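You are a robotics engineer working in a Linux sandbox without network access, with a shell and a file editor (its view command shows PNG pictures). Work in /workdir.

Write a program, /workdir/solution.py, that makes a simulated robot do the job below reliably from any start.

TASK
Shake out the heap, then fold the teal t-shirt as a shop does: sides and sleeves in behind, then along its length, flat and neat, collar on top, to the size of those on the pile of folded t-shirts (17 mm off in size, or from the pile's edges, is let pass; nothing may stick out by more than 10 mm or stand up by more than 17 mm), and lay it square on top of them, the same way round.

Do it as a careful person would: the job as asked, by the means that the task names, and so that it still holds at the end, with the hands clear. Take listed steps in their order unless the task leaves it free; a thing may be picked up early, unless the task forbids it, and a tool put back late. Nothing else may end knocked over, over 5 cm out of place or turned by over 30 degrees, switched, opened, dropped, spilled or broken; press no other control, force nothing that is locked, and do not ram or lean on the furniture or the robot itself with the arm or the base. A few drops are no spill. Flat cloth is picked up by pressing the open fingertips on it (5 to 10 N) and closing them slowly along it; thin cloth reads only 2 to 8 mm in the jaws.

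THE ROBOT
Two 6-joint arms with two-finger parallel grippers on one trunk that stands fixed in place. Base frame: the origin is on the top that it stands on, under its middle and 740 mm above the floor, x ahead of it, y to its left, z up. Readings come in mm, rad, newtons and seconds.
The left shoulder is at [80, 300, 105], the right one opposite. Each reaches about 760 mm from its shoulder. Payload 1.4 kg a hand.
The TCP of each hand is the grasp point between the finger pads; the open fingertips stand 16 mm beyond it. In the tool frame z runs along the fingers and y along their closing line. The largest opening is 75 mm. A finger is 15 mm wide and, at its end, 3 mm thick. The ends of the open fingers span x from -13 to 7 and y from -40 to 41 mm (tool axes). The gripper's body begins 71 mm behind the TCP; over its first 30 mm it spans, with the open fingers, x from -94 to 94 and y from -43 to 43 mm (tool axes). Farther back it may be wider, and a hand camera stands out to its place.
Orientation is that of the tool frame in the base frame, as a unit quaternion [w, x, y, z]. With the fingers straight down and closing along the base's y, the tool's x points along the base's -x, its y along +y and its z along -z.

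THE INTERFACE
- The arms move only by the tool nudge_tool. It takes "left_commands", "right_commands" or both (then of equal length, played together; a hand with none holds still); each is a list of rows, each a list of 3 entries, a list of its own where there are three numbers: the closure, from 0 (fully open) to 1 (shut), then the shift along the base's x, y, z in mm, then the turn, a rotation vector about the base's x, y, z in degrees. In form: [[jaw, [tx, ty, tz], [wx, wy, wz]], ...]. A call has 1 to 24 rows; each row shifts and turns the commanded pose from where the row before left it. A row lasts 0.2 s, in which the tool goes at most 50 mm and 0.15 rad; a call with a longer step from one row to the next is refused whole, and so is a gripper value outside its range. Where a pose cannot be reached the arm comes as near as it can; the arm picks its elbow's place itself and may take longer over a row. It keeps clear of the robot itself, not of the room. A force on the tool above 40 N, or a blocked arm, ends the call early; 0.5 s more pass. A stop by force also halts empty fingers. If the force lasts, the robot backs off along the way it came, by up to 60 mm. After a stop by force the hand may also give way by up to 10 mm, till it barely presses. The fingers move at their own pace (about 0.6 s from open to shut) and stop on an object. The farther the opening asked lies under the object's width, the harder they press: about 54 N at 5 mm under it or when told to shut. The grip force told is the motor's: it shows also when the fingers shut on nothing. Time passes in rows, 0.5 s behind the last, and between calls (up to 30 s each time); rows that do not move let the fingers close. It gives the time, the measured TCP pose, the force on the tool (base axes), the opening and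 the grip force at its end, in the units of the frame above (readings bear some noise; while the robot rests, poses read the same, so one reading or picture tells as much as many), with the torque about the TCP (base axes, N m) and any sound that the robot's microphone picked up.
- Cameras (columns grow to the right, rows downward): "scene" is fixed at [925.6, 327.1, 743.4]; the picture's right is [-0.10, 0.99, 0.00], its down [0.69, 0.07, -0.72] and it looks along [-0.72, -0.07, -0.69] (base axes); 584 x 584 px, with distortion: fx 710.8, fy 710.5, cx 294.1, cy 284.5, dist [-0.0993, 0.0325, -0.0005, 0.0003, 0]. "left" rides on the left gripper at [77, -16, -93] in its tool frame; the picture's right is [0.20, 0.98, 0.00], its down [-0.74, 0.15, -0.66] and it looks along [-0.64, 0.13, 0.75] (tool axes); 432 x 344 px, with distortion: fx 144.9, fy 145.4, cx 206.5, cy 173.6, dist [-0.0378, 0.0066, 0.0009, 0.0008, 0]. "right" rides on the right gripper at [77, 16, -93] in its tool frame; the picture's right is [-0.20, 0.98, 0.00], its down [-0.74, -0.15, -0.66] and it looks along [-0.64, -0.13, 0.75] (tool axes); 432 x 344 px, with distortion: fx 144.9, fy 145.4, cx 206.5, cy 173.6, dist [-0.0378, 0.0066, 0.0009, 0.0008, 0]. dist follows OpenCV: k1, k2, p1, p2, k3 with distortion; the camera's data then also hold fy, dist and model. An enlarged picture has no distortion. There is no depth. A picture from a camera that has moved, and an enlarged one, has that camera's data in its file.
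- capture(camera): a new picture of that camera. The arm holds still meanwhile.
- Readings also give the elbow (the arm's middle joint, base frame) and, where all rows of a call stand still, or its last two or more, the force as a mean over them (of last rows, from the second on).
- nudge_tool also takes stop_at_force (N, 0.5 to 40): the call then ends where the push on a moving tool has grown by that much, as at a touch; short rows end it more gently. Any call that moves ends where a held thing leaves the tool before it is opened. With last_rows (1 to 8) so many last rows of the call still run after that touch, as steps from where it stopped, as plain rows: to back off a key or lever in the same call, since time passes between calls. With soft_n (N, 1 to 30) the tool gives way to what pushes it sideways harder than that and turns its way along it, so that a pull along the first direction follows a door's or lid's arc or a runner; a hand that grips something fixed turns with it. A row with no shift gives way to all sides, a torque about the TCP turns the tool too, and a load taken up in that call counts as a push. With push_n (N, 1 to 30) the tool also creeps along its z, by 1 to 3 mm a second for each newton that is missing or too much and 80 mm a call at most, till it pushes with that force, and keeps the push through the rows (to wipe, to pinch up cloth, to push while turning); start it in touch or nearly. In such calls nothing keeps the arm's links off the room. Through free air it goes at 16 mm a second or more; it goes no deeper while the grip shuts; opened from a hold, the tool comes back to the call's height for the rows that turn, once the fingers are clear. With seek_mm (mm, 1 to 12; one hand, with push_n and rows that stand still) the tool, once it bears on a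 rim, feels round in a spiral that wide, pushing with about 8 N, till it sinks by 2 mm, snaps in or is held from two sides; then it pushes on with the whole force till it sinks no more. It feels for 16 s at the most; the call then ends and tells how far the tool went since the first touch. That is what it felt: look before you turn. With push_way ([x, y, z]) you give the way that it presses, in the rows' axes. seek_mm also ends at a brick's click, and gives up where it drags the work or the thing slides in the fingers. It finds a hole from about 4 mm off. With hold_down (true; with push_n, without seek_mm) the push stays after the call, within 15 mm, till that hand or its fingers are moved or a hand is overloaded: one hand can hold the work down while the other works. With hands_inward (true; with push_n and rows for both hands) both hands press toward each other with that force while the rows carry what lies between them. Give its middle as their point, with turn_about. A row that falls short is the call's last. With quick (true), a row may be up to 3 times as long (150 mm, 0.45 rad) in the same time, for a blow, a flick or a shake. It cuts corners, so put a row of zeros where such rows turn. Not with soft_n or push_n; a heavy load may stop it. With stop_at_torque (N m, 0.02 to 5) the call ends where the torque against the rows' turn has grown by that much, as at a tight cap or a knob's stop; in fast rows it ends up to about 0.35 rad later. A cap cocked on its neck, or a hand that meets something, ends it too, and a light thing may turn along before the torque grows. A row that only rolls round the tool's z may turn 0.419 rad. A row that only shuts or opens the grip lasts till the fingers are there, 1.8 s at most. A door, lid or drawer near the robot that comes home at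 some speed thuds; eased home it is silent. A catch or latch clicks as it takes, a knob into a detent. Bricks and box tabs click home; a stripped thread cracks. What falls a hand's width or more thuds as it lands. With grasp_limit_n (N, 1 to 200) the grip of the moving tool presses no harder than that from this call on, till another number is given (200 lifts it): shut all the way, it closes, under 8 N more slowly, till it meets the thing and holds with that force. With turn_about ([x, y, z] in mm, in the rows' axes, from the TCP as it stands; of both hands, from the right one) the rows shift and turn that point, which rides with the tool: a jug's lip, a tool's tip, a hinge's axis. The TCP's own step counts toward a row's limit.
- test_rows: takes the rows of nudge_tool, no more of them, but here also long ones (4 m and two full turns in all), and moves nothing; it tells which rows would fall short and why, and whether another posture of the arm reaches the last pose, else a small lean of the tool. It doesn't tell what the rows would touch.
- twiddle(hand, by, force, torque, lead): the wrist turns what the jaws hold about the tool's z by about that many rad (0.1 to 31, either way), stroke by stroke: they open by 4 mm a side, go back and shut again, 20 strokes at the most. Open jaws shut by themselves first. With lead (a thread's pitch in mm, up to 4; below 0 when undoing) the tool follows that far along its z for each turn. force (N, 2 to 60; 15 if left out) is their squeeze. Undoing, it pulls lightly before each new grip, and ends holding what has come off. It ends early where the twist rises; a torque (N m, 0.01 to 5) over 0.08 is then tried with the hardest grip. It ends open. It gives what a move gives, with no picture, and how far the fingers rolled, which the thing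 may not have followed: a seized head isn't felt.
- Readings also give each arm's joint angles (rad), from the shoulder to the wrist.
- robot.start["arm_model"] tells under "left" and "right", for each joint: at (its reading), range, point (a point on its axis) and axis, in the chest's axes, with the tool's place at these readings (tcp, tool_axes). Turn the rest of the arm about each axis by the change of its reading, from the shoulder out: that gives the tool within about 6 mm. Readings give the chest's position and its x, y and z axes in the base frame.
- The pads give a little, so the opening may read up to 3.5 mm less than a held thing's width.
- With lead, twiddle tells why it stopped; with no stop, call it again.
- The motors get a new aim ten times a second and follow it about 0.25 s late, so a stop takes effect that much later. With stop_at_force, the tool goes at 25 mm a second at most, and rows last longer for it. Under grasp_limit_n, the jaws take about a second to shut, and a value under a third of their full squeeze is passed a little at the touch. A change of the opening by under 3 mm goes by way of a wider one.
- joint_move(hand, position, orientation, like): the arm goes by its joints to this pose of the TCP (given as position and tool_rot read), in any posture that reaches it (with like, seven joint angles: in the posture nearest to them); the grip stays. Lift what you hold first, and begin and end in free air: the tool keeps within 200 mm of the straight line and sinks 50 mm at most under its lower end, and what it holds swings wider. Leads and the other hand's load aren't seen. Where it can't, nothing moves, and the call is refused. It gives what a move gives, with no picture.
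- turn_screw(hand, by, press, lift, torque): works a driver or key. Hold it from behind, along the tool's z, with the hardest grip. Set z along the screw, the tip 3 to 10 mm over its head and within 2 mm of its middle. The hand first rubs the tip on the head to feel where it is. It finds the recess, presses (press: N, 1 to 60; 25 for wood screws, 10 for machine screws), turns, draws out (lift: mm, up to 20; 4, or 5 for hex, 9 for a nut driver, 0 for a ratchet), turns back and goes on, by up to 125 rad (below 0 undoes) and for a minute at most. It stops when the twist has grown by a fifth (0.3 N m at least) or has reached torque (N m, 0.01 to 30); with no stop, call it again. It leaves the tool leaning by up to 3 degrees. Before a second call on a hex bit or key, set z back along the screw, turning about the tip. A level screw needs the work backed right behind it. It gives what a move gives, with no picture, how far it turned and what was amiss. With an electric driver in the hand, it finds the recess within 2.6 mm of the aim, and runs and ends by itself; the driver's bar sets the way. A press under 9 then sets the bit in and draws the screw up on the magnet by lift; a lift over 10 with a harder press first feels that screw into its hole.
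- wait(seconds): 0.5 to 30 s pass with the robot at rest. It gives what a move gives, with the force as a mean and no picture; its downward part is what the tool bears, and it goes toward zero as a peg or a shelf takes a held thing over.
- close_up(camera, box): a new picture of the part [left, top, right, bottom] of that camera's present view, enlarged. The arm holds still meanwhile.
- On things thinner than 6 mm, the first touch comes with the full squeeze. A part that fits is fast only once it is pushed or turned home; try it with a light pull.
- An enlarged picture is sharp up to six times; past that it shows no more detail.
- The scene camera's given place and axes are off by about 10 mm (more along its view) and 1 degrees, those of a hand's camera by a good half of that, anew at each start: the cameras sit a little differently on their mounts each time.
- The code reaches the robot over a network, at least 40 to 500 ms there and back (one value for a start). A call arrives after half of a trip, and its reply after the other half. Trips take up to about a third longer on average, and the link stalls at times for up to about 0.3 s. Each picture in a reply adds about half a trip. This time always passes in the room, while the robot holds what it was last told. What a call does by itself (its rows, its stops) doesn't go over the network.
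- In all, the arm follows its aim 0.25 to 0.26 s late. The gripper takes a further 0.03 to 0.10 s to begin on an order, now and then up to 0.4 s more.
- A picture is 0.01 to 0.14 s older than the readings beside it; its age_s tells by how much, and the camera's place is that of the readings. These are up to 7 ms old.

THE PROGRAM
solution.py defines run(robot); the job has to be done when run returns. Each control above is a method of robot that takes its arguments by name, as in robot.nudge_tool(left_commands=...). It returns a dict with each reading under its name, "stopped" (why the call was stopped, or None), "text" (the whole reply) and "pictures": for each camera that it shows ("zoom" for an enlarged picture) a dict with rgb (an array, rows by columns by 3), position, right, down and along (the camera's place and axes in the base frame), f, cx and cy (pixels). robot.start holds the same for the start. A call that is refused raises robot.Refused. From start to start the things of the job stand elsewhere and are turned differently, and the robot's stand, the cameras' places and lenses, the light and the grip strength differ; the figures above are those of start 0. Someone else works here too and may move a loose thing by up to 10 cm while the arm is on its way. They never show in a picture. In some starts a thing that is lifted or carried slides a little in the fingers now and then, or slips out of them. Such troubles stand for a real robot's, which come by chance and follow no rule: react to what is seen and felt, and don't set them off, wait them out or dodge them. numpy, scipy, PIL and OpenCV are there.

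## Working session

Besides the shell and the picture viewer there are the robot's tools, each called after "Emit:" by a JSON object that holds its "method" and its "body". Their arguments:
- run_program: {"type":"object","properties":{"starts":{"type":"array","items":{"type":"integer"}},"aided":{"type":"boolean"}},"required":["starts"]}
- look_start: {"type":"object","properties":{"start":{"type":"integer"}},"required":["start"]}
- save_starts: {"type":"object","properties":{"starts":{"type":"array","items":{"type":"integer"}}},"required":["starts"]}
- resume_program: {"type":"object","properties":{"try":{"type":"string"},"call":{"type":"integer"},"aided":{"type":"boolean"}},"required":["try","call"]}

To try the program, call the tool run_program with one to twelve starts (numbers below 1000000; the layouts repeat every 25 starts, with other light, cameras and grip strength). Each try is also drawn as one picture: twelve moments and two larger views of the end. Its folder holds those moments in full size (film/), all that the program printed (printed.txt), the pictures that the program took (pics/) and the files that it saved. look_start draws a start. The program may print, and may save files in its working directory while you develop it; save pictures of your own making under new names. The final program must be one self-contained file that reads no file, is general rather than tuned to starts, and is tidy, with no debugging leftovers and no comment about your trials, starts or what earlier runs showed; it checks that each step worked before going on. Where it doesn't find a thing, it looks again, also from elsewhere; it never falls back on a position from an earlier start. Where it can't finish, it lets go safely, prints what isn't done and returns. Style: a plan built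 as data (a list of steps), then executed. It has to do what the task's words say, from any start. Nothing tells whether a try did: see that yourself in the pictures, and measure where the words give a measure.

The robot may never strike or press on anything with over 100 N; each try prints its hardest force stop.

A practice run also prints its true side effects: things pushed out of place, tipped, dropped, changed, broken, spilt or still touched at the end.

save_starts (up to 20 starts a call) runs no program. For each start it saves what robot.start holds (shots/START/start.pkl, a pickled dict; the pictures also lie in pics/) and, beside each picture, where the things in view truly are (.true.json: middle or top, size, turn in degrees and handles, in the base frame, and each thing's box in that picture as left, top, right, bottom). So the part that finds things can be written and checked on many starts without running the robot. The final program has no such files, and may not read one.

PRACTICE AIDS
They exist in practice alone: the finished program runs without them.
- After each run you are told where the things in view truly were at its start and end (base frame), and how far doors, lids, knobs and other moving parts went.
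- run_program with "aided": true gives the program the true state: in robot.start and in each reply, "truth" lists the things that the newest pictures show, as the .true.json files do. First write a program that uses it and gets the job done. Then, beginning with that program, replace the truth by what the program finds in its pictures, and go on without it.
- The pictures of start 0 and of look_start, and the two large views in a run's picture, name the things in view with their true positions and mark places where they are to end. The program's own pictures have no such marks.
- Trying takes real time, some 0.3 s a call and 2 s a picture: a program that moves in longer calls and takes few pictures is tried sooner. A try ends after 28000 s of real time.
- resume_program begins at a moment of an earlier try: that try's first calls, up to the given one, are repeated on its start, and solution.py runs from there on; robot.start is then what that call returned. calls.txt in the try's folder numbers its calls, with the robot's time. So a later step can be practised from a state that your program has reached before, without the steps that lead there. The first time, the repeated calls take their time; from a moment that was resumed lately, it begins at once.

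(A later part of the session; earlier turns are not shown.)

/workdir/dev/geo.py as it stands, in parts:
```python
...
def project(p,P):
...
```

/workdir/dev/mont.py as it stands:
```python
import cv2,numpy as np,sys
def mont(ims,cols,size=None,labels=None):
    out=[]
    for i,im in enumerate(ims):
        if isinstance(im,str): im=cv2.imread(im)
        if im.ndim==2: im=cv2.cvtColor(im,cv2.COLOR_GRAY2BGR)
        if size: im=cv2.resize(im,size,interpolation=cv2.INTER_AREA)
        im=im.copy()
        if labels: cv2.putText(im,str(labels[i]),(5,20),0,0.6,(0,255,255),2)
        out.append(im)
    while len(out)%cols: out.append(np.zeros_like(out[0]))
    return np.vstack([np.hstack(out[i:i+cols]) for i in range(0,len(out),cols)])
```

View /workdir/dev/m1.png

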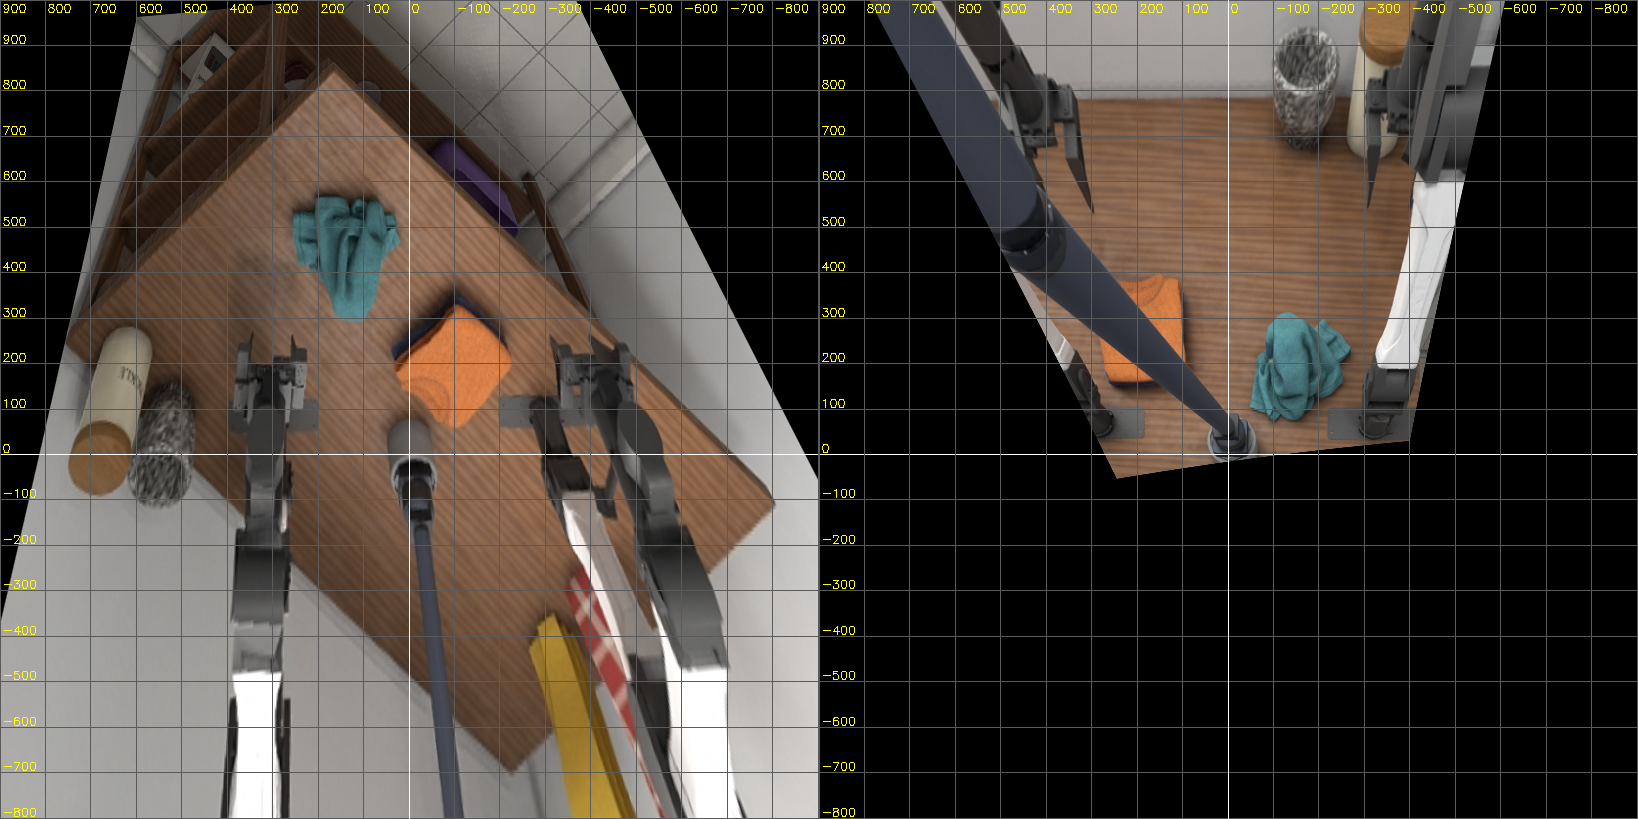

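Emit:
{"method": "look_start", "body": {"start": 24}}

```text
time_s: 0.0
left_position: [397.5, 294.5, 118.4]
left_tool_rot: [-0.001, -0.002, 1.0, -0.005]
left_force: [0.5, -0.6, 0.1]
left_moment: [0.01, 0.01, 0.01]
left_opening: 74.7
left_gripper_force: 0.0
left_joint angles: [0.01, 0.429, 0.0, 1.328, 1.386, 1.56, 0.012]
left_elbow: [188.5, 295.9, 342.7]
right_position: [397.2, -294.6, 124.7]
right_tool_rot: [-0.006, 0.002, 1.0, 0.004]
right_force: [-0.1, 0.3, 0.3]
right_moment: [0.0, 0.0, 0.01]
right_opening: 75.2
right_gripper_force: 0.1
right_joint angles: [0.009, 0.442, 0.0, 1.286, 1.426, 1.562, 0.014]
right_elbow: [194.0, -299.3, 347.1]
chest position: [0.1, 0.0, 105.1]
chest axes: [[1.0, 0.0, 0.0], [0.0, 1.0, 0.0], [0.0, 0.0, 1.0]]
pictures: runs/003_start24/pics/000_scene.png, runs/003_start24/pics/000_right.png, runs/003_start24/pics/000_left.png
```

```bash
cd /workdir; cat > solution.py <<'E'
import numpy as np, time, os, sys
from scipy.spatial.transform import Rotation as Rot
def show(r,tag):
    print(tag,'t',r.get('time_s'),'stop',r['stopped'],'L',r.get('left_position'),r.get('left_tool_rot'),r.get('left_force'),r.get('left_opening'),r.get('left_gripper_force'),list(r.get('pictures',{}).keys()))
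    for t in r.get('truth',[]):
        if 'teal' in t['name']: print('   ',t)
def run(robot):
    print(os.getcwd(),os.path.exists('/workdir/dev/geo.py'),os.cpu_count(),[m for m in dir(robot) if not m.startswith('_')])
    show(robot.start,'start')
    def go(d,n,j=0,w=(0,0,0),**k):
        t=time.time()
        r=robot.nudge_tool(left_commands=[[j,[float(a)/n for a in d],[float(a)/n for a in w]]]*n,**k); show(r,'go%s %.1fs'%(d,time.time()-t)); return r
    r=go((0,0,50),2); print(r['text'])
    go((80,-150,0),6)
    t=time.time(); r=robot.capture(camera='left'); show(r,'cap %.1f'%(time.time()-t)); print(r['text'], r.keys())
    go((0,0,-110),6)
    go((0,0,0),1,1)
    go((-100,50,200),8,1)
    robot.capture(camera='scene')
    print(robot.test_rows(left_commands=[[1,[0,0,300],[0,-70,0]]])['text'])
    go((0,0,300),12,1,(0,-70,0))
    t=time.time(); r=robot.capture(camera='scene'); show(r,'cap %.1f'%(time.time()-t))
    r=robot.capture(camera='right'); 
    r=robot.capture(camera='left'); 
    r=robot.close_up(camera='scene',box=[100,100,400,400]); print(r['text']); print({k:(v if k!='rgb' else v.shape) for k,v in r['pictures']['zoom'].items()})
E
```

```text
(no output)
```

Emit:
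{"method": "run_program", "body": {"starts": [8], "aided": true}}

```text
start 8: the program ran to its end; ended at 13 s after 13 calls; force stops 0; side effects: none; picture: runs/004_start8/film.png
truly, at the start (base frame, mm): teal t-shirt middle [490.0, 146.0, 32.0], its own corners (two of the hem, then the upper outer ends) [[430.0, 198.0, 1.0], [488.0, 154.0, 1.0], [455.0, 42.0, 1.0], [505.0, 239.0, 1.0]], the middle of its top edge [533.0, 71.0, 5.0], 20% lying open; folded orange t-shirt middle [278.0, -161.0, 31.0], turned 44.0 degrees; folded blue t-shirt middle [270.0, -155.0, 10.0], turned 42.0 degrees; lid middle [212.0, 622.0, 126.0], turned 45.0 degrees; pickle crock middle [212.0, 622.0, 61.0], turned 45.0 degrees; stone mortar middle [99.0, 523.0, 45.0], turned 45.0 degrees
truly, at the end (base frame, mm): teal t-shirt middle [490.0, 146.0, 32.0], its own corners (two of the hem, then the upper outer ends) [[430.0, 198.0, 1.0], [488.0, 154.0, 1.0], [455.0, 42.0, 1.0], [505.0, 239.0, 1.0]], the middle of its top edge [533.0, 71.0, 5.0], 20% lying open; folded orange t-shirt middle [278.0, -161.0, 31.0], turned 44.0 degrees; folded blue t-shirt middle [270.0, -155.0, 10.0], turned 42.0 degrees
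s(['stopped', 'text', 'taken', 'truth', 'pictures'])
go(0, 0, -110) 1.9s t 4.2 stop None L [404.2, 279.2, 52.3] [0.003, 0.001, 1.0, -0.006] [0.1, 0.3, 1.0] 75.1 0.0 []
    {'name': 'teal t-shirt', 'centre': [490.0, 146.0, 32.0], 'corners': [[528.0, 45.0, 2.0], [510.0, 266.0, 4.0], [454.0, 253.0, 4.0], [440.0, 29.0, 8.0]], 'top_z': 111.0, 'own_corners': [[430.0, 198.0, 1.0], [488.0, 154.0, 1.0], [455.0, 42.0, 1.0], [505.0, 239.0, 1.0]], 'lies_open': 0.2, 'neck': [533.0, 71.0, 5.0]}
go(0, 0, 0) 1.4s t 5.6 stop None L [408.1, 278.8, 50.5] [0.012, -0.001, 1.0, -0.007] [0.4, -0.4, 1.6] 0.0 40.2 []
    {'name': 'teal t-shirt', 'centre': [490.0, 146.0, 32.0], 'corners': [[528.0, 45.0, 2.0], [510.0, 266.0, 4.0], [454.0, 253.0, 4.0], [440.0, 29.0, 8.0]], 'top_z': 111.0, 'own_corners': [[430.0, 198.0, 1.0], [488.0, 154.0, 1.0], [455.0, 42.0, 1.0], [505.0, 239.0, 1.0]], 'lies_open': 0.2, 'neck': [533.0, 71.0, 5.0]}
go(-100, 50, 200) 2.3s t 7.5 stop None L [340.3, 307.3, 167.3] [-0.003, -0.006, 1.0, -0.005] [-0.1, 0.0, -1.6] 0.0 40.4 []
    {'name': 'teal t-shirt', 'centre': [490.0, 146.0, 32.0], 'corners': [[528.0, 45.0, 2.0], [510.0, 266.0, 4.0], [454.0, 253.0, 4.0], [440.0, 29.0, 8.0]], 'top_z': 111.0, 'own_corners': [[430.0, 198.0, 1.0], [488.0, 154.0, 1.0], [455.0, 42.0, 1.0], [505.0, 239.0, 1.0]], 'lies_open': 0.2, 'neck': [533.0, 71.0, 5.0]}
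every row is in reach
go(0, 0, 300) 2.3s t 11.3 stop None L [338.5, 310.0, 462.1] [0.555, 0.0, 0.832, -0.003] [0.2, -0.5, -1.5] 0.0 40.5 []
    {'name': 'teal t-shirt', 'centre': [490.0, 146.0, 32.0], 'corners': [[528.0, 45.0, 2.0], [510.0, 266.0, 4.0], [454.0, 253.0, 4.0], [440.0, 29.0, 8.0]], 'top_z': 111.0, 'own_corners': [[430.0, 198.0, 1.0], [488.0, 154.0, 1.0], [455.0, 42.0, 1.0], [505.0, 239.0, 1.0]], 'lies_open': 0.2, 'neck': [533.0, 71.0, 5.0]}
cap 1.4 t None stop None L None None None None None ['scene']
    {'name': 'teal t-shirt', 'centre': [490.0, 146.0, 32.0], 'corners': [[528.0, 45.0, 2.0], [510.0, 266.0, 4.0], [454.0, 253.0, 4.0], [440.0, 29.0, 8.0]], 'top_z': 111.0, 'own_corners': [[430.0, 198.0, 1.0], [488.0, 154.0, 1.0], [455.0, 42.0, 1.0], [505.0, 239.0, 1.0]], 'lies_open': 0.2, 'neck': [533.0, 71.0, 5.0]}
1.92 times; it has an f, cx and cy of its own
{'position': array([1294. ,  330.9,  872.5]), 'right': array([-0.0723,  0.9974,  0.    ]), 'down': array([ 0.5888,  0.0427, -0.8072]), 'along': array([-0.8051, -0.0584, -0.5903]), 'f': 1366.0, 'cx': 378.5, 'cy': 359.5, 'age_s': 0.109, 'rgb': (584, 584, 3)}
```

```bash
cd /workdir; ls -R runs/004_start8 | head -50; cut -c1-330 runs/004_start8/printed.txt | grep -v "'name'"; cut -c1-200 runs/004_start8/calls.txt
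```

```text
runs/004_start8:
calls.txt
film
film.png
pics
printed.txt
solution.py

runs/004_start8/film:
00_0s.png
01_0s.png
02_6s.png
03_6s.png
04_6s.png
05_8s.png
06_8s.png
07_12s.png
08_12s.png
09_12s.png
10_13s.png
11_13s.png

runs/004_start8/pics:
000_left.json
000_left.png
000_right.json
000_right.png
000_scene.json
000_scene.png
003_left.json
003_left.png
008_scene.json
008_scene.png
011_scene.json
011_scene.png
012_right.json
012_right.png
013_left.json
013_left.png
014_zoom.json
014_zoom.png
/workdir/runs/004_start8 True 2 ['Refused', 'start']
start t 0.0 stop None L [397.5, 294.4, 117.1] [-0.003, -0.002, 1.0, -0.005] [0.2, 0.3, 0.4] 75.1 0.1 ['scene', 'right', 'left']
go(0, 0, 50) 0.9s t 1.0 stop None L [399.2, 294.2, 154.4] [0.01, -0.002, 1.0, -0.006] [-2.9, 0.2, -2.5] 75.1 0.1 []
time_s: 1.0
left_position: [399.2, 294.2, 154.4]
left_tool_rot: [0.01, -0.002, 1.0, -0.006]
left_force: [-2.9, 0.2, -2.5]
left_moment: [-0.02, -0.05, -0.03]
left_opening: 75.1
left_gripper_force: 0.1
left_joint angles: [0.01, 0.435, 0.0, 1.173, 1.513, 1.56, 0.014]
left_elbow: [191.9, 297.5, 344.4]
left hand out of reach, approached as far as the arm can: row 2 (row 2: joint 4 at its end (1 is at the shoulder); short by 13.0 mm and 0.0 rad)
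right_position: [397.7, -295.0, 124.7]
right_tool_rot: [-0.006, 0.002, 1.0, 0.005]
right_force: [0.0, -0.3, 0.8]
right_moment: [0.0, -0.04, 0.02]
right_opening: 74.9
right_gripper_force: 0.1
right_joint angles: [0.009, 0.443, 0.0, 1.285, 1.426, 1.56, 0.012]
right_elbow: [192.5, -300.2, 343.9]
left joints allow a turn about the tool's z of: [2.094, -2.094]
chest position: [0.1, -0.1, 105.1]
chest axes: [[1.0, 0.0, 0.0], [0.0, 1.0, 0.0], [0.0, 0.0, 1.0]]
go(80, -150, 0) 0.8s t 2.0 stop None L [401.2, 280.9, 152.2] [0.003, 0.004, 1.0, -0.006] [-3.5, 0.0, -2.8] 75.1 0.0 []
cap 1.1 t None stop None L None None None None None ['left']
taken dict_keys(['stopped', 'text', 'taken', 'truth', 'pictures'])
go(0, 0, -110) 1.9s t 4.2 stop None L [404.2, 279.2, 52.3] [0.003, 0.001, 1.0, -0.006] [0.1, 0.3, 1.0] 75.1 0.0 []
go(0, 0, 0) 1.4s t 5.6 stop None L [408.1, 278.8, 50.5] [0.012, -0.001, 1.0, -0.007] [0.4, -0.4, 1.6] 0.0 40.2 []
go(-100, 50, 200) 2.3s t 7.5 stop None L [340.3, 307.3, 167.3] [-0.003, -0.006, 1.0, -0.005] [-0.1, 0.0, -1.6] 0.0 40.4 []
every row is in reach
go(0, 0, 300) 2.3s t 11.3 stop None L [338.5, 310.0, 462.1] [0.555, 0.0, 0.832, -0.003] [0.2, -0.5, -1.5] 0.0 40.5 []
cap 1.4 t None stop None L None None None None None ['scene']
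1.92 times; it has an f, cx and cy of its own
{'position': array([1294. ,  330.9,  872.5]), 'right': array([-0.0723,  0.9974,  0.    ]), 'down': array([ 0.5888,  0.0427, -0.8072]), 'along': array([-0.8051, -0.0584, -0.5903]), 'f': 1366.0, 'cx': 378.5, 'cy': 359.5, 'age_s': 0.109, 'rgb': (584, 584, 3)}
1 1.0 s nudge_tool
2 2.0 s nudge_tool
3 2.2 s capture
4 4.2 s nudge_tool
5 5.6 s nudge_tool
6 7.5 s nudge_tool
7 7.8 s capture
8 8.2 s test_rows
9 11.3 s nudge_tool
10 11.5 s capture
11 11.9 s capture
12 12.2 s capture
13 12.6 s close_up
```

View /workdir/runs/004_start8/film.png

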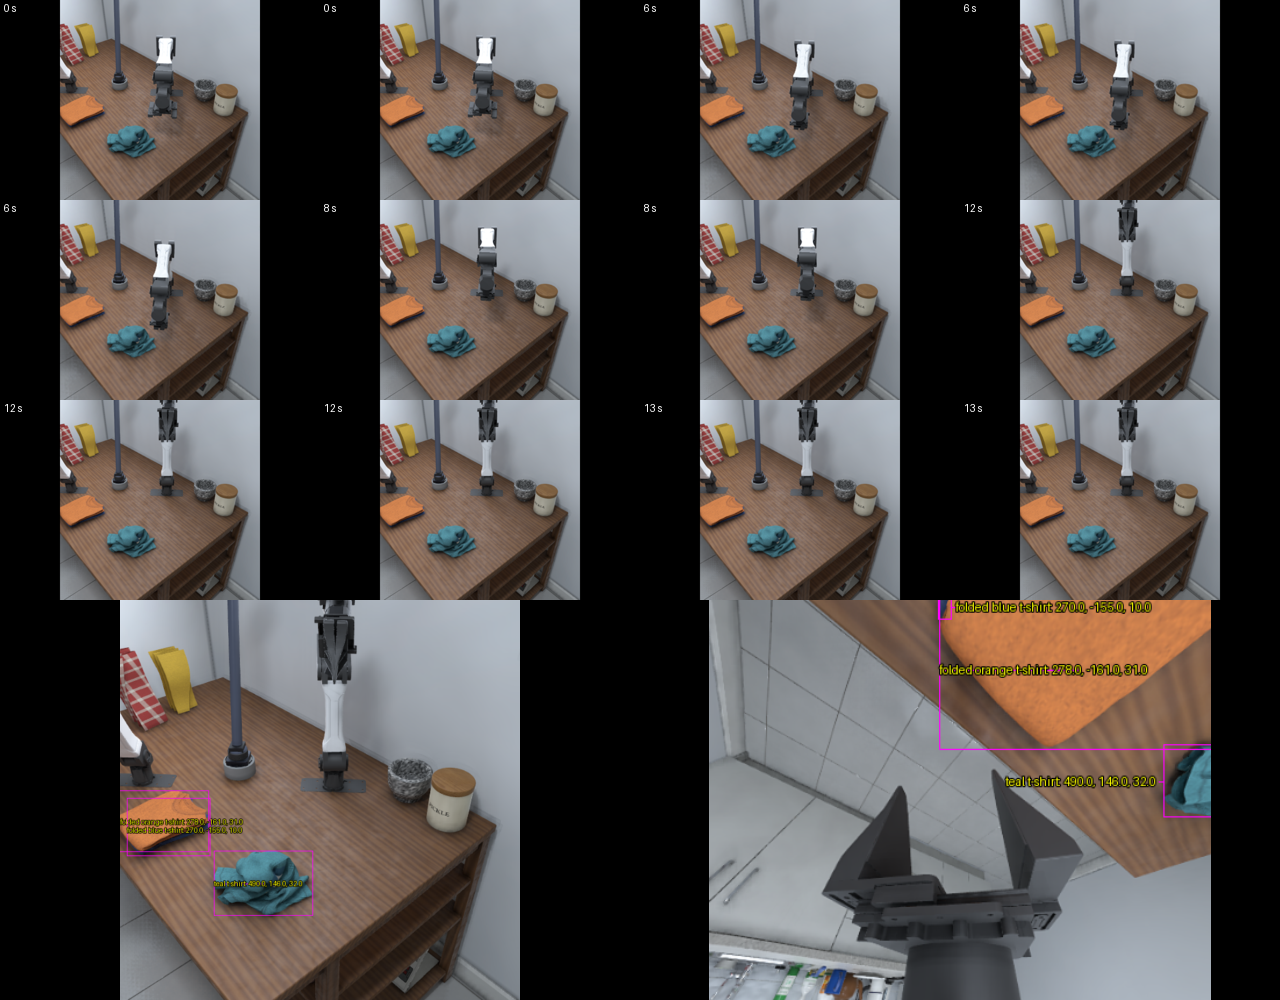

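```bash
cd /workdir; cat > dev/kin.py <<'E'
import numpy as np, math, time, pickle
from scipy.spatial.transform import Rotation as Rot
R0=np.diag([-1.,1,-1])
def rz(a): c,s=math.cos(a),math.sin(a); return np.array([[c,-s,0],[s,c,0],[0,0,1.]])
def ry(a): c,s=math.cos(a),math.sin(a); return np.array([[c,0,s],[0,1,0],[-s,0,c]])
def rx(a): c,s=math.cos(a),math.sin(a); return np.array([[1,0,0],[0,c,-s],[0,s,c]])
def ori(yaw,tilt,roll=0): return rz(math.radians(yaw))@ry(-math.radians(tilt))@R0@rz(math.radians(roll))
def quat(q): return Rot.from_quat([q[1],q[2],q[3],q[0]]).as_matrix()
L1,L2,L3,LT,OFF,BEND=264.0,252.25,74.0,166.0,44.5,0.2403
LO=np.array([-2.58,-1.536,0.035,-1.536,-1.535,-2.059]); HI=np.array([2.58,2.059,3.054,1.536,1.535,2.059])
BASE={'left':np.array([60.,300,105]),'right':np.array([60.,-300,105])}
def fk(side,q,links=False):
    A=rz(q[0]); b=BASE[side]
    s=b+A@[20,0,0]; e=s+A@ry(q[1])@[0,0,L1]; w=e+A@ry(q[1]+q[2]-BEND)@[0,0,L2]
    B=A@ry(q[1]+q[2]+q[3]); c=w+B@[0,0,L3]
    R=B@rx(q[4])@rz(q[5]); p=c+R@[OFF,0,LT]
    return (p,R,[s,e,w,c]) if links else (p,R)
def ik(side,p,R):
    c=np.asarray(p,float)-R@[OFF,0,LT]-BASE[side]
    q0=math.atan2(c[1],c[0]); M=rz(-q0)@R
    phi=math.atan2(M[0,2],M[2,2])
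    if phi<-0.8: phi+=2*math.pi
    N=ry(-phi)@M
    q4=math.atan2(-N[1,2],N[2,2]); q5=math.atan2(-N[0,1],N[0,0])
    r=math.hypot(c[0],c[1])-20-L3*math.sin(phi); z=c[2]-L3*math.cos(phi)
    d=math.hypot(r,z); k=(d*d-L1*L1-L2*L2)/(2*L1*L2)
    if abs(k)>1: return None
    g=math.acos(k); q1=math.atan2(r,z)-math.atan2(L2*math.sin(g),L1+L2*math.cos(g))
    return np.array([q0,q1,g+BEND,phi-q1-g-BEND,q4,q5])
def margin(q):
    if q is None: return -1
    return min((q-LO).min(),(HI-q).min(),q[2]-BEND-0.2)
def joints(side,r):
    a=r[side+'_joint angles']; s=-1 if side=='left' else 1
    return np.array([s*a[0],a[1],a[3],a[4],s*(a[5]-math.pi/2),s*a[6]])
class Bot:
    def __init__(s,robot,cmd=None):
        s.robot=robot; s.last=robot.start; s.log=[]; s.truth=robot.start.get('truth')
        if 'left_position' not in s.last: s.last=robot.wait(seconds=0.5)
        s.cmd=cmd or {h:s.read(h) for h in BASE}
        s.jaw={h:0.0 if s.last[h+'_opening']>60 else 1.0 for h in BASE}
    def read(s,h): return np.array(s.last[h+'_position']),quat(s.last[h+'_tool_rot'])
    def teal(s):
        for t in s.truth or []:
            if 'teal' in t['name']: return t
    def play(s,paths,tag='',**k):
        "paths: hand -> list of (p,R,jaw)"
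        n=max(len(v) for v in paths.values())
        for a in range(0,n,24):
            args={}
            for h,v in paths.items():
                v=(list(v)+[v[-1]]*n)[:n][a:a+24]; rows=[]; p0,Ra=s.cmd[h]
                for p,R,j in v:
                    rows.append([float(j),[float(x) for x in p-p0],[float(x) for x in Rot.from_matrix(R@Ra.T).as_rotvec(degrees=True)]]); p0,Ra=p,R
                args[h+'_commands']=rows; s.cmd[h]=(np.array(p0,float),Ra); s.jaw[h]=j
            t=time.time(); r=s.robot.nudge_tool(**args,**k); s.last=r; s.truth=r.get('truth',s.truth)
            extra=[l for l in r['text'].split('\n') if not any(l.startswith(x) for x in('left_','right_','time_s','chest','left joints','right joints'))]
            msg=f"{tag} t={r['time_s']} real={time.time()-t:.1f}"
            for h in paths:
                p,R=s.read(h); msg+=f" | {h} {p} err {(p-s.cmd[h][0]).round(1)} {Rot.from_matrix(R@s.cmd[h][1].T).as_rotvec(degrees=True).round(1)} F {r[h+'_force']} op {r[h+'_opening']}"
            print(msg,r['stopped'] or '',extra or '')
            s.log.append({x:y for x,y in r.items() if x!='pictures'}|{'cmd':dict(s.cmd),'tag':tag})
            if r['stopped'] or 'out of reach' in r['text'] or 'push_n' in k:
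                for h in paths: s.cmd[h]=s.read(h)
                if r['stopped']: break
        return r
    def line(s,h,p,R=None,jaw=None,step=40,n=None,start=None):
        p0,Ra=start or s.cmd[h]; R=Ra if R is None else R; p=np.array(p,float); jaw=s.jaw[h] if jaw is None else jaw
        w=Rot.from_matrix(R@Ra.T).as_rotvec()
        n=n or max(1,math.ceil(np.linalg.norm(p-p0)/step),math.ceil(np.linalg.norm(w)/0.14))
        out=[(p0+(p-p0)*t,Rot.from_rotvec(w*t).as_matrix()@Ra,jaw) for t in np.arange(1,n+1)/n]
        m=min(margin(ik(h,a,b)) for a,b,_ in out)
        if m<0: print('!!! line out of reach',h,p,m)
        return out
    def jline(s,h,p,R,jaw=None,step=45):
        jaw=s.jaw[h] if jaw is None else jaw
        qa=ik(h,*s.cmd[h]); qb=ik(h,p,R); assert margin(qb)>0,(h,p,qb)
        n=1
        while True:
            P=[fk(h,qa+(qb-qa)*t) for t in np.arange(n+1)/n]
            if all(np.linalg.norm(b[0]-a[0])<step and Rot.from_matrix(b[1]@a[1].T).magnitude()<0.145 for a,b in zip(P,P[1:])): return [(a,b,jaw) for a,b in P[1:]]
            n+=1
    def go(s,h,p,R=None,jaw=None,step=40,n=None,**k): return s.play({h:s.line(h,p,R,jaw,step,n)},'go',**k)
    def jgo(s,h,p,R,jaw=None,**k): return s.play({h:s.jline(h,p,R,jaw)},'jgo',**k)
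    def grip(s,h,j,**k): return s.play({h:[(*s.cmd[h],j)]},'grip',**k)
    def pic(s,c):
        r=s.robot.capture(camera=c); s.truth=r.get('truth',s.truth); return r['pictures'][c]
    def save(s): pickle.dump({'log':s.log,'cmd':s.cmd},open('log.pkl','wb'))
def azim(h,p): d=np.asarray(p)[:2]-BASE[h][:2]; return math.degrees(math.atan2(d[1],d[0]))
def radial(h,p,lo=0,m=0.08):
    for t in range(lo,140,2):
        R=ori(azim(h,p),t)
        if margin(ik(h,p,R))>m: return R
E
python3 -c "
import sys; sys.path.insert(0,'dev')
from kin import *
s=pickle.load(open('shots/0/start.pkl','rb'))
for h in BASE:
    q=joints(h,s); p,R=fk(h,q); print(q,p,s[h+'_position'],Rot.from_matrix(R@quat(s[h+'_tool_rot']).T).as_rotvec(),ik(h,p,R))
for z in (10,100,200,300,400,500,600,700):
    print(z,[ (r,next((t for t in range(-20,140,2) if margin(ik('left',[60+r,300,z],ori(0,t)))>0.05),None)) for r in range(100,760,60)])
"
cat > solution.py <<'E'
import sys; sys.path.insert(0,'/workdir/dev')
from kin import *
def run(robot):
    b=Bot(robot)
    h='left'
    c=np.array(b.teal()['centre'])
    b.jgo('right',[330,-330,300],ori(0,45))
    p=np.array([c[0],c[1],170.]); b.jgo(h,p,radial(h,p))
    b.pic('left')
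    p=np.array([c[0],c[1],50.]); b.go(h,p,radial(h,p,10))
    b.grip(h,1)
    p=np.array([420,130,300.]); b.jgo(h,p,radial(h,p))
    print(b.teal())
    p=np.array([420,130,560.]); b.jgo(h,p,radial(h,p))
    robot.wait(seconds=1)
    b.pic('scene'); b.pic('right'); b.pic('left')
    print(b.teal())
    b.save()
E
```

```text
[-0.009       0.431       1.328       1.386       0.01379633 -0.016     ] [396.84919261 293.96613436 118.17075937] [397.2, 294.3, 118.1] [ 0.00024675 -0.00042626 -0.00097395] [-0.009       0.431       1.328       1.386       0.01379633 -0.016     ]
[ 0.01        0.442       1.285       1.426      -0.01179633  0.012     ] [ 397.01087364 -294.13755945  125.35841055] [397.4, -294.0, 125.3] [-3.28501999e-04  1.53717798e-03 -5.64130819e-05] [ 0.01        0.442       1.285       1.426      -0.01179633  0.012     ]
10 [(100, -20), (160, -20), (220, -20), (280, -20), (340, -20), (400, -10), (460, 0), (520, 14), (580, 28), (640, 42), (700, 56)]
100 [(100, -20), (160, -20), (220, -18), (280, -14), (340, -6), (400, 0), (460, 10), (520, 22), (580, 34), (640, 48), (700, 62)]
200 [(100, 28), (160, 14), (220, 10), (280, 10), (340, 12), (400, 18), (460, 24), (520, 36), (580, 46), (640, 58), (700, 72)]
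300 [(100, None), (160, 40), (220, 34), (280, 32), (340, 32), (400, 36), (460, 42), (520, 52), (580, 62), (640, 72), (700, 88)]
400 [(100, None), (160, 60), (220, 54), (280, 52), (340, 52), (400, 56), (460, 62), (520, 70), (580, 80), (640, 90), (700, 108)]
500 [(100, None), (160, 78), (220, 74), (280, 74), (340, 76), (400, 80), (460, 84), (520, 90), (580, 100), (640, 114), (700, None)]
600 [(100, None), (160, 128), (220, 98), (280, 98), (340, 98), (400, 102), (460, 106), (520, 114), (580, 130), (640, None), (700, None)]
700 [(100, None), (160, 128), (220, 122), (280, 122), (340, 124), (400, 128), (460, 138), (520, None), (580, None), (640, None), (700, None)]
```

Emit:
{"method": "run_program", "body": {"starts": [8], "aided": true}}

```text
start 8: the program ran to its end; ended at 15 s after 11 calls; force stops 0; side effects: tee is still touched; picture: runs/005_start8/film.png
truly, at the start (base frame, mm): teal t-shirt middle [490.0, 146.0, 32.0], its own corners (two of the hem, then the upper outer ends) [[430.0, 198.0, 1.0], [488.0, 154.0, 1.0], [455.0, 42.0, 1.0], [505.0, 239.0, 1.0]], the middle of its top edge [533.0, 71.0, 5.0], 20% lying open; folded orange t-shirt middle [278.0, -161.0, 31.0], turned 44.0 degrees; folded blue t-shirt middle [270.0, -155.0, 10.0], turned 42.0 degrees; lid middle [212.0, 622.0, 126.0], turned 45.0 degrees; pickle crock middle [212.0, 622.0, 61.0], turned 45.0 degrees; stone mortar middle [99.0, 523.0, 45.0], turned 45.0 degrees
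truly, at the end (base frame, mm): teal t-shirt middle [453.0, 108.0, 490.0], its own corners (two of the hem, then the upper outer ends) [[427.0, 98.0, 377.0], [466.0, 110.0, 495.0], [442.0, 39.0, 456.0], [496.0, 137.0, 294.0]], the middle of its top edge [460.0, 25.0, 489.0], 11% lying open; folded orange t-shirt middle [278.0, -161.0, 31.0], turned 44.0 degrees; folded blue t-shirt middle [270.0, -155.0, 10.0], turned 42.0 degrees
jgo t=1.9 real=1.5 | right [ 324.5 -329.7  300.8] err [-5.5  0.3  0.8] [-0.   1.  -0.5] F [-0.5, 0.4, 2.9] op 74.9  
jgo t=3.6 real=1.4 | left [483.2 147.7 172.5] err [-6.8  1.7  2.5] [-0.9  0.4  0.5] F [-3.8, 0.3, -0.8] op 75.1  
go t=5.3 real=3.2 | left [484.6 145.9  58.6] err [-5.4 -0.1  8.6] [-0.5  0.4  0.2] F [0.5, 0.2, 0.0] op 75.1  
grip t=7.6 real=23.8 | left [489.1 144.6  56.7] err [-0.9 -1.4  6.7] [-0.7 -0.7  0.2] F [0.2, -0.5, 0.4] op 8.6  
jgo t=9.6 real=26.3 | left [426.1 129.1 293.4] err [ 6.1 -0.9 -6.6] [-0.3  0.3  0.3] F [-1.0, 0.0, -0.6] op 8.5  
{'name': 'teal t-shirt', 'centre': [440.0, 122.0, 220.0], 'corners': [[479.0, 21.0, 213.0], [521.0, 70.0, 151.0], [420.0, 180.0, 211.0], [355.0, 159.0, 122.0]], 'top_z': 340.0, 'own_corners': [[386.0, 147.0, 142.0], [437.0, 128.0, 209.0], [458.0, 49.0, 159.0], [404.0, 158.0, 39.0]], 'lies_open': 0.12, 'neck': [514.0, 42.0, 199.0]}
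jgo t=12.1 real=17.9 | left [424.3 126.8 546.3] err [  4.3  -3.2 -13.7] [0.5 2.6 0.1] F [1.9, -0.6, 2.8] op 8.5  
{'name': 'teal t-shirt', 'centre': [453.0, 108.0, 490.0], 'corners': [[494.0, 23.0, 442.0], [489.0, 156.0, 307.0], [393.0, 135.0, 546.0], [425.0, 22.0, 508.0]], 'top_z': 615.0, 'own_corners': [[428.0, 98.0, 377.0], [466.0, 110.0, 495.0], [442.0, 39.0, 456.0], [495.0, 138.0, 294.0]], 'lies_open': 0.11, 'neck': [460.0, 26.0, 489.0]}
```

```bash
cd /workdir; cat > dev/see.py <<'E'
import sys,glob; sys.path.insert(0,'/workdir/dev')
from mont import *
import os
run=sys.argv[1]
d=sorted(glob.glob('/workdir/runs/%s*'%run))[-1] if run!='last' else sorted(glob.glob('/workdir/runs/*'))[-1]
pat=sys.argv[2] if len(sys.argv)>2 else '*'
cols=int(sys.argv[3]) if len(sys.argv)>3 else 3
H=int(sys.argv[4]) if len(sys.argv)>4 else 450
fs=[f for p in pat.split(',') for f in sorted(glob.glob(d+'/pics/'+p+'.png')+glob.glob(d+'/'+p+'.png')+glob.glob(d+'/'+p+'.jpg')) if '/000_' not in f and 'film.png' not in f]
if len(sys.argv)>5:
    a,b=sys.argv[5].split(':'); fs=fs[int(a) if a else None:int(b) if b else None]
ims=[]
for f in fs:
    im=cv2.imread(f); k=H/max(im.shape[:2]); im=cv2.resize(im,None,fx=k,fy=k,interpolation=cv2.INTER_AREA if k<1 else cv2.INTER_CUBIC); ims.append(im)
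h=max(i.shape[0] for i in ims); w=max(i.shape[1] for i in ims)
ims=[cv2.copyMakeBorder(i,0,h-i.shape[0],0,w-i.shape[1],0) for i in ims]
cv2.imwrite('/workdir/dev/m1.png',mont(ims,cols,None,[os.path.basename(f)[:-4] for f in fs])); print(d,len(fs))
E
python3 dev/see.py last '*' 2 584
```

```text
/workdir/runs/005_start8 4
```

View /workdir/dev/m1.png

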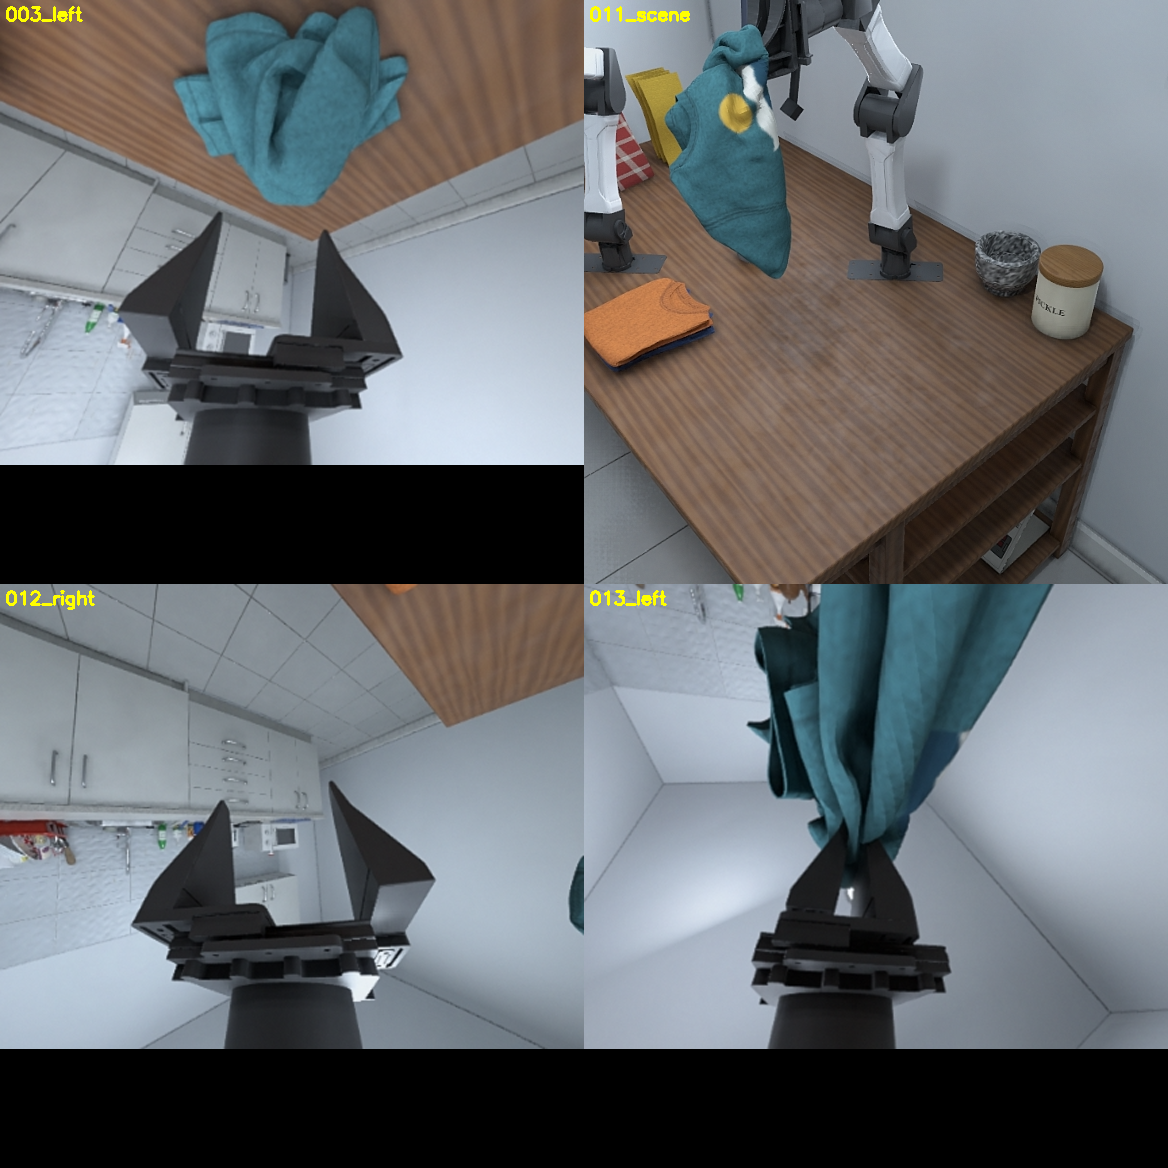

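```bash
cd /workdir; cat > dev/survey_search.py <<'E'
import sys; sys.path.insert(0,'/workdir/dev')
from kin import *; from geo import *
from scipy.optimize import differential_evolution
s=pickle.load(open('shots/0/start.pkl','rb'))
CAM={}
for h in BASE:
    p=s['pictures'][h]; R=quat(s[h+'_tool_rot']); t=np.array(s[h+'_position'])
    CAM[h]=(R.T@(p['position']-t),R.T@np.array([p['right'],p['down'],p['along']]).T); print(h,CAM[h])
def view(h,q):
    p,R=fk(h,q); C=R@CAM[h][1]; d=dict(s['pictures'][h]); d.update(position=p+R@CAM[h][0],right=C[:,0],down=C[:,1],along=C[:,2]); return d
def free(uv,h):
    u,v=uv[...,0],uv[...,1]
    c=200 if h=='left' else 213
    m=np.minimum.reduce([u-3,429-u,v-3,341-v])
    blk=np.maximum(165-v,np.abs(u-c)-np.minimum(85,15+(v-165)*0.8))
    return np.minimum(m,blk)
if __name__=='__main__':
  for h,c,rad in(('left',(420,170),300),('right',(400,100),280),('right',(250,-140),190),('left',(250,-140),190),('left',(400,0),300)):
    P=np.array([[c[0]+r*np.cos(a),c[1]+r*np.sin(a),0] for r in(rad*.3,rad*.65,rad) for a in np.arange(0,6.28,.4)])
    def cost(q):
        d=view(h,q); f=free(project(d,P),h); D=d['position']-P; st=D[:,2]/np.linalg.norm(D,axis=1)
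        return -np.mean(st*(1/(1+np.exp(-np.clip(f,-200,200)/4))))+max(0,200-fk(h,q)[0][2])/100
    r=differential_evolution(cost,list(zip(LO+.08,HI-.08)),seed=1,maxiter=150,popsize=20,tol=1e-4)
    d=view(h,r.x); print(h,c,r.x.round(2),round(r.fun,3),d['position'].round(),fk(h,r.x)[0].round(),d['along'].round(2),(free(project(d,P),h)>0).mean())
E
time python3 dev/survey_search.py
```

```text
left (array([ 76.99769366, -16.08711739, -92.67259479]), array([[ 2.01749261e-01, -7.37246103e-01, -6.44864490e-01],
       [ 9.79423257e-01,  1.51212796e-01,  1.33423133e-01],
       [-8.77164276e-04, -6.58574282e-01,  7.52498709e-01]]))
right (array([ 76.66997986,  16.87227912, -93.24151643]), array([[-0.20287966, -0.73819571, -0.64333695],
       [ 0.97918273, -0.1539915 , -0.13221756],
       [-0.0013916 , -0.65681673,  0.75406611]]))
left (420, 170) [ 0.19 -0.21  1.16  1.46  0.24 -1.98] -0.866 [335. 232. 509.] [364. 278. 400.] [ 0.23  0.39 -0.89] 0.9583333333333334
right (400, 100) [ 1.28  0.08  0.7   1.46  0.39 -1.98] -0.873 [268. -82. 550.] [257.   6. 467.] [-0.1   0.72 -0.69] 1.0
right (250, -140) [ 0.18 -0.31  1.07  1.46 -0.2   1.98] -0.968 [ 237. -148.  552.] [ 300. -181.  453.] [ 0.51 -0.29 -0.81] 1.0
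left (250, -140) [-0.89  0.52  0.24  1.4   0.16 -1.98] -0.966 [234. -99. 532.] [ 308. -115.  437.] [ 0.62 -0.11 -0.78] 1.0
left (400, 0) [-0.29 -0.15  0.97  1.46  0.18 -1.98] -0.872 [271. 115. 544.] [331. 146. 443.] [ 0.49  0.27 -0.83] 0.9791666666666666
real	0m10.682s
user	0m11.025s
sys	0m0.130s
```

```bash
cd /workdir; cat > solution.py <<'E'
import sys,os; sys.path.insert(0,'/workdir/dev')
from kin import *
SV={'left':[0.1,-0.21,1.16,1.44,0.2,-1.95],'right':[1.1,0.08,0.7,1.44,0.3,-1.95]}
PARK={'left':[0.3,-0.4,1.3,1.3,0,0],'right':[-0.2,-0.4,1.3,1.3,0,0]}
def run(robot):
    b=Bot(robot); n=int(os.getcwd().split('start')[-1]); print('wall',time.time())
    def J(h,q,**k): return b.jgo(h,*fk(h,np.array(q)),**k)
    def info(): t=b.teal(); print('   ',t['own_corners'],t['neck'],t['lies_open'],t['top_z'])
    J('right',PARK['right']); b.pic('scene')
    J('left',SV['left'],jaw=1); b.pic('left')
    J('left',[-0.29,-0.15,0.97,1.44,0.18,-1.95]); b.pic('left')
    J('left',[-0.89,0.52,0.5,1.3,0.16,-1.95]); b.pic('left')
    J('left',SV['left']); b.pic('left')
    J('left',PARK['left'],jaw=0); b.pic('scene')
    J('right',[0.18,-0.31,1.07,1.44,-0.2,1.95],jaw=1); b.pic('right')
    J('right',SV['right']); b.pic('right')
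    J('right',PARK['right'],jaw=0)
    if n==24: b.save(); return
    h='left'
    c=np.array(b.teal()['centre'])
    p=np.array([c[0],c[1],170.]); b.jgo(h,p,radial(h,p))
    p=np.array([c[0],c[1],{8:75,1:60,12:45}[n]]); b.go(h,p,radial(h,p,10))
    b.grip(h,1)
    p=np.array([380,100,520.]); b.jgo(h,p,radial(h,p)); info()
    R=b.cmd[h][1]
    b.play({h:[(p+[0,0,z],R,1) for z in(-100,-100,0,0,-100,-100,0,0)]},'shake',quick=True); info()
    b.pic('scene')
    def lay(h,tip,u,hang):
        p0,R=b.cmd[h]; u=np.array([*u,0.]); tip=np.array([*tip,0.])
        p1=tip+[0,0,hang]; p2=tip+u*170+[0,0,hang-170]
        if hang>p0[2]: p1[2]=p0[2]; p2[2]=p0[2]-170
        a=b.line(h,p1,radial(h,p1)); a+=b.line(h,p2,radial(h,p2),start=a[-1][:2])
        b.play({h:a},'lay'); info()
    def pinch(h,q,u):
        p=np.array([q[0],q[1],90.]); R=radial(h,p,0); b.jgo(h,p,R,jaw=0); b.pic(h)
        b.go(h,[q[0],q[1],22],R)
        b.play({h:[(*b.cmd[h],j) for j in(0,0,0,.2,.4,.6,.8,1,1)]},'pinch',push_n=6,push_way=[0,0,-1])
    oc=np.array(b.teal()['own_corners']); i=oc[:,2].argmin()
    lay('left',(380,60),(0.3,0.95),b.cmd[h][0][2]-oc[i,2]); b.pic('scene')
    q=np.array(b.teal()['own_corners'][i]); pinch('right',q+[5,20,0],0)
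    b.grip('left',0); J('left',PARK['left'])
    p=np.array([380,80,680.]); b.jgo('right',p,radial('right',p)); info(); b.pic('scene')
    b.save(); print('wall',time.time())
E
```

```text
(no output)
```

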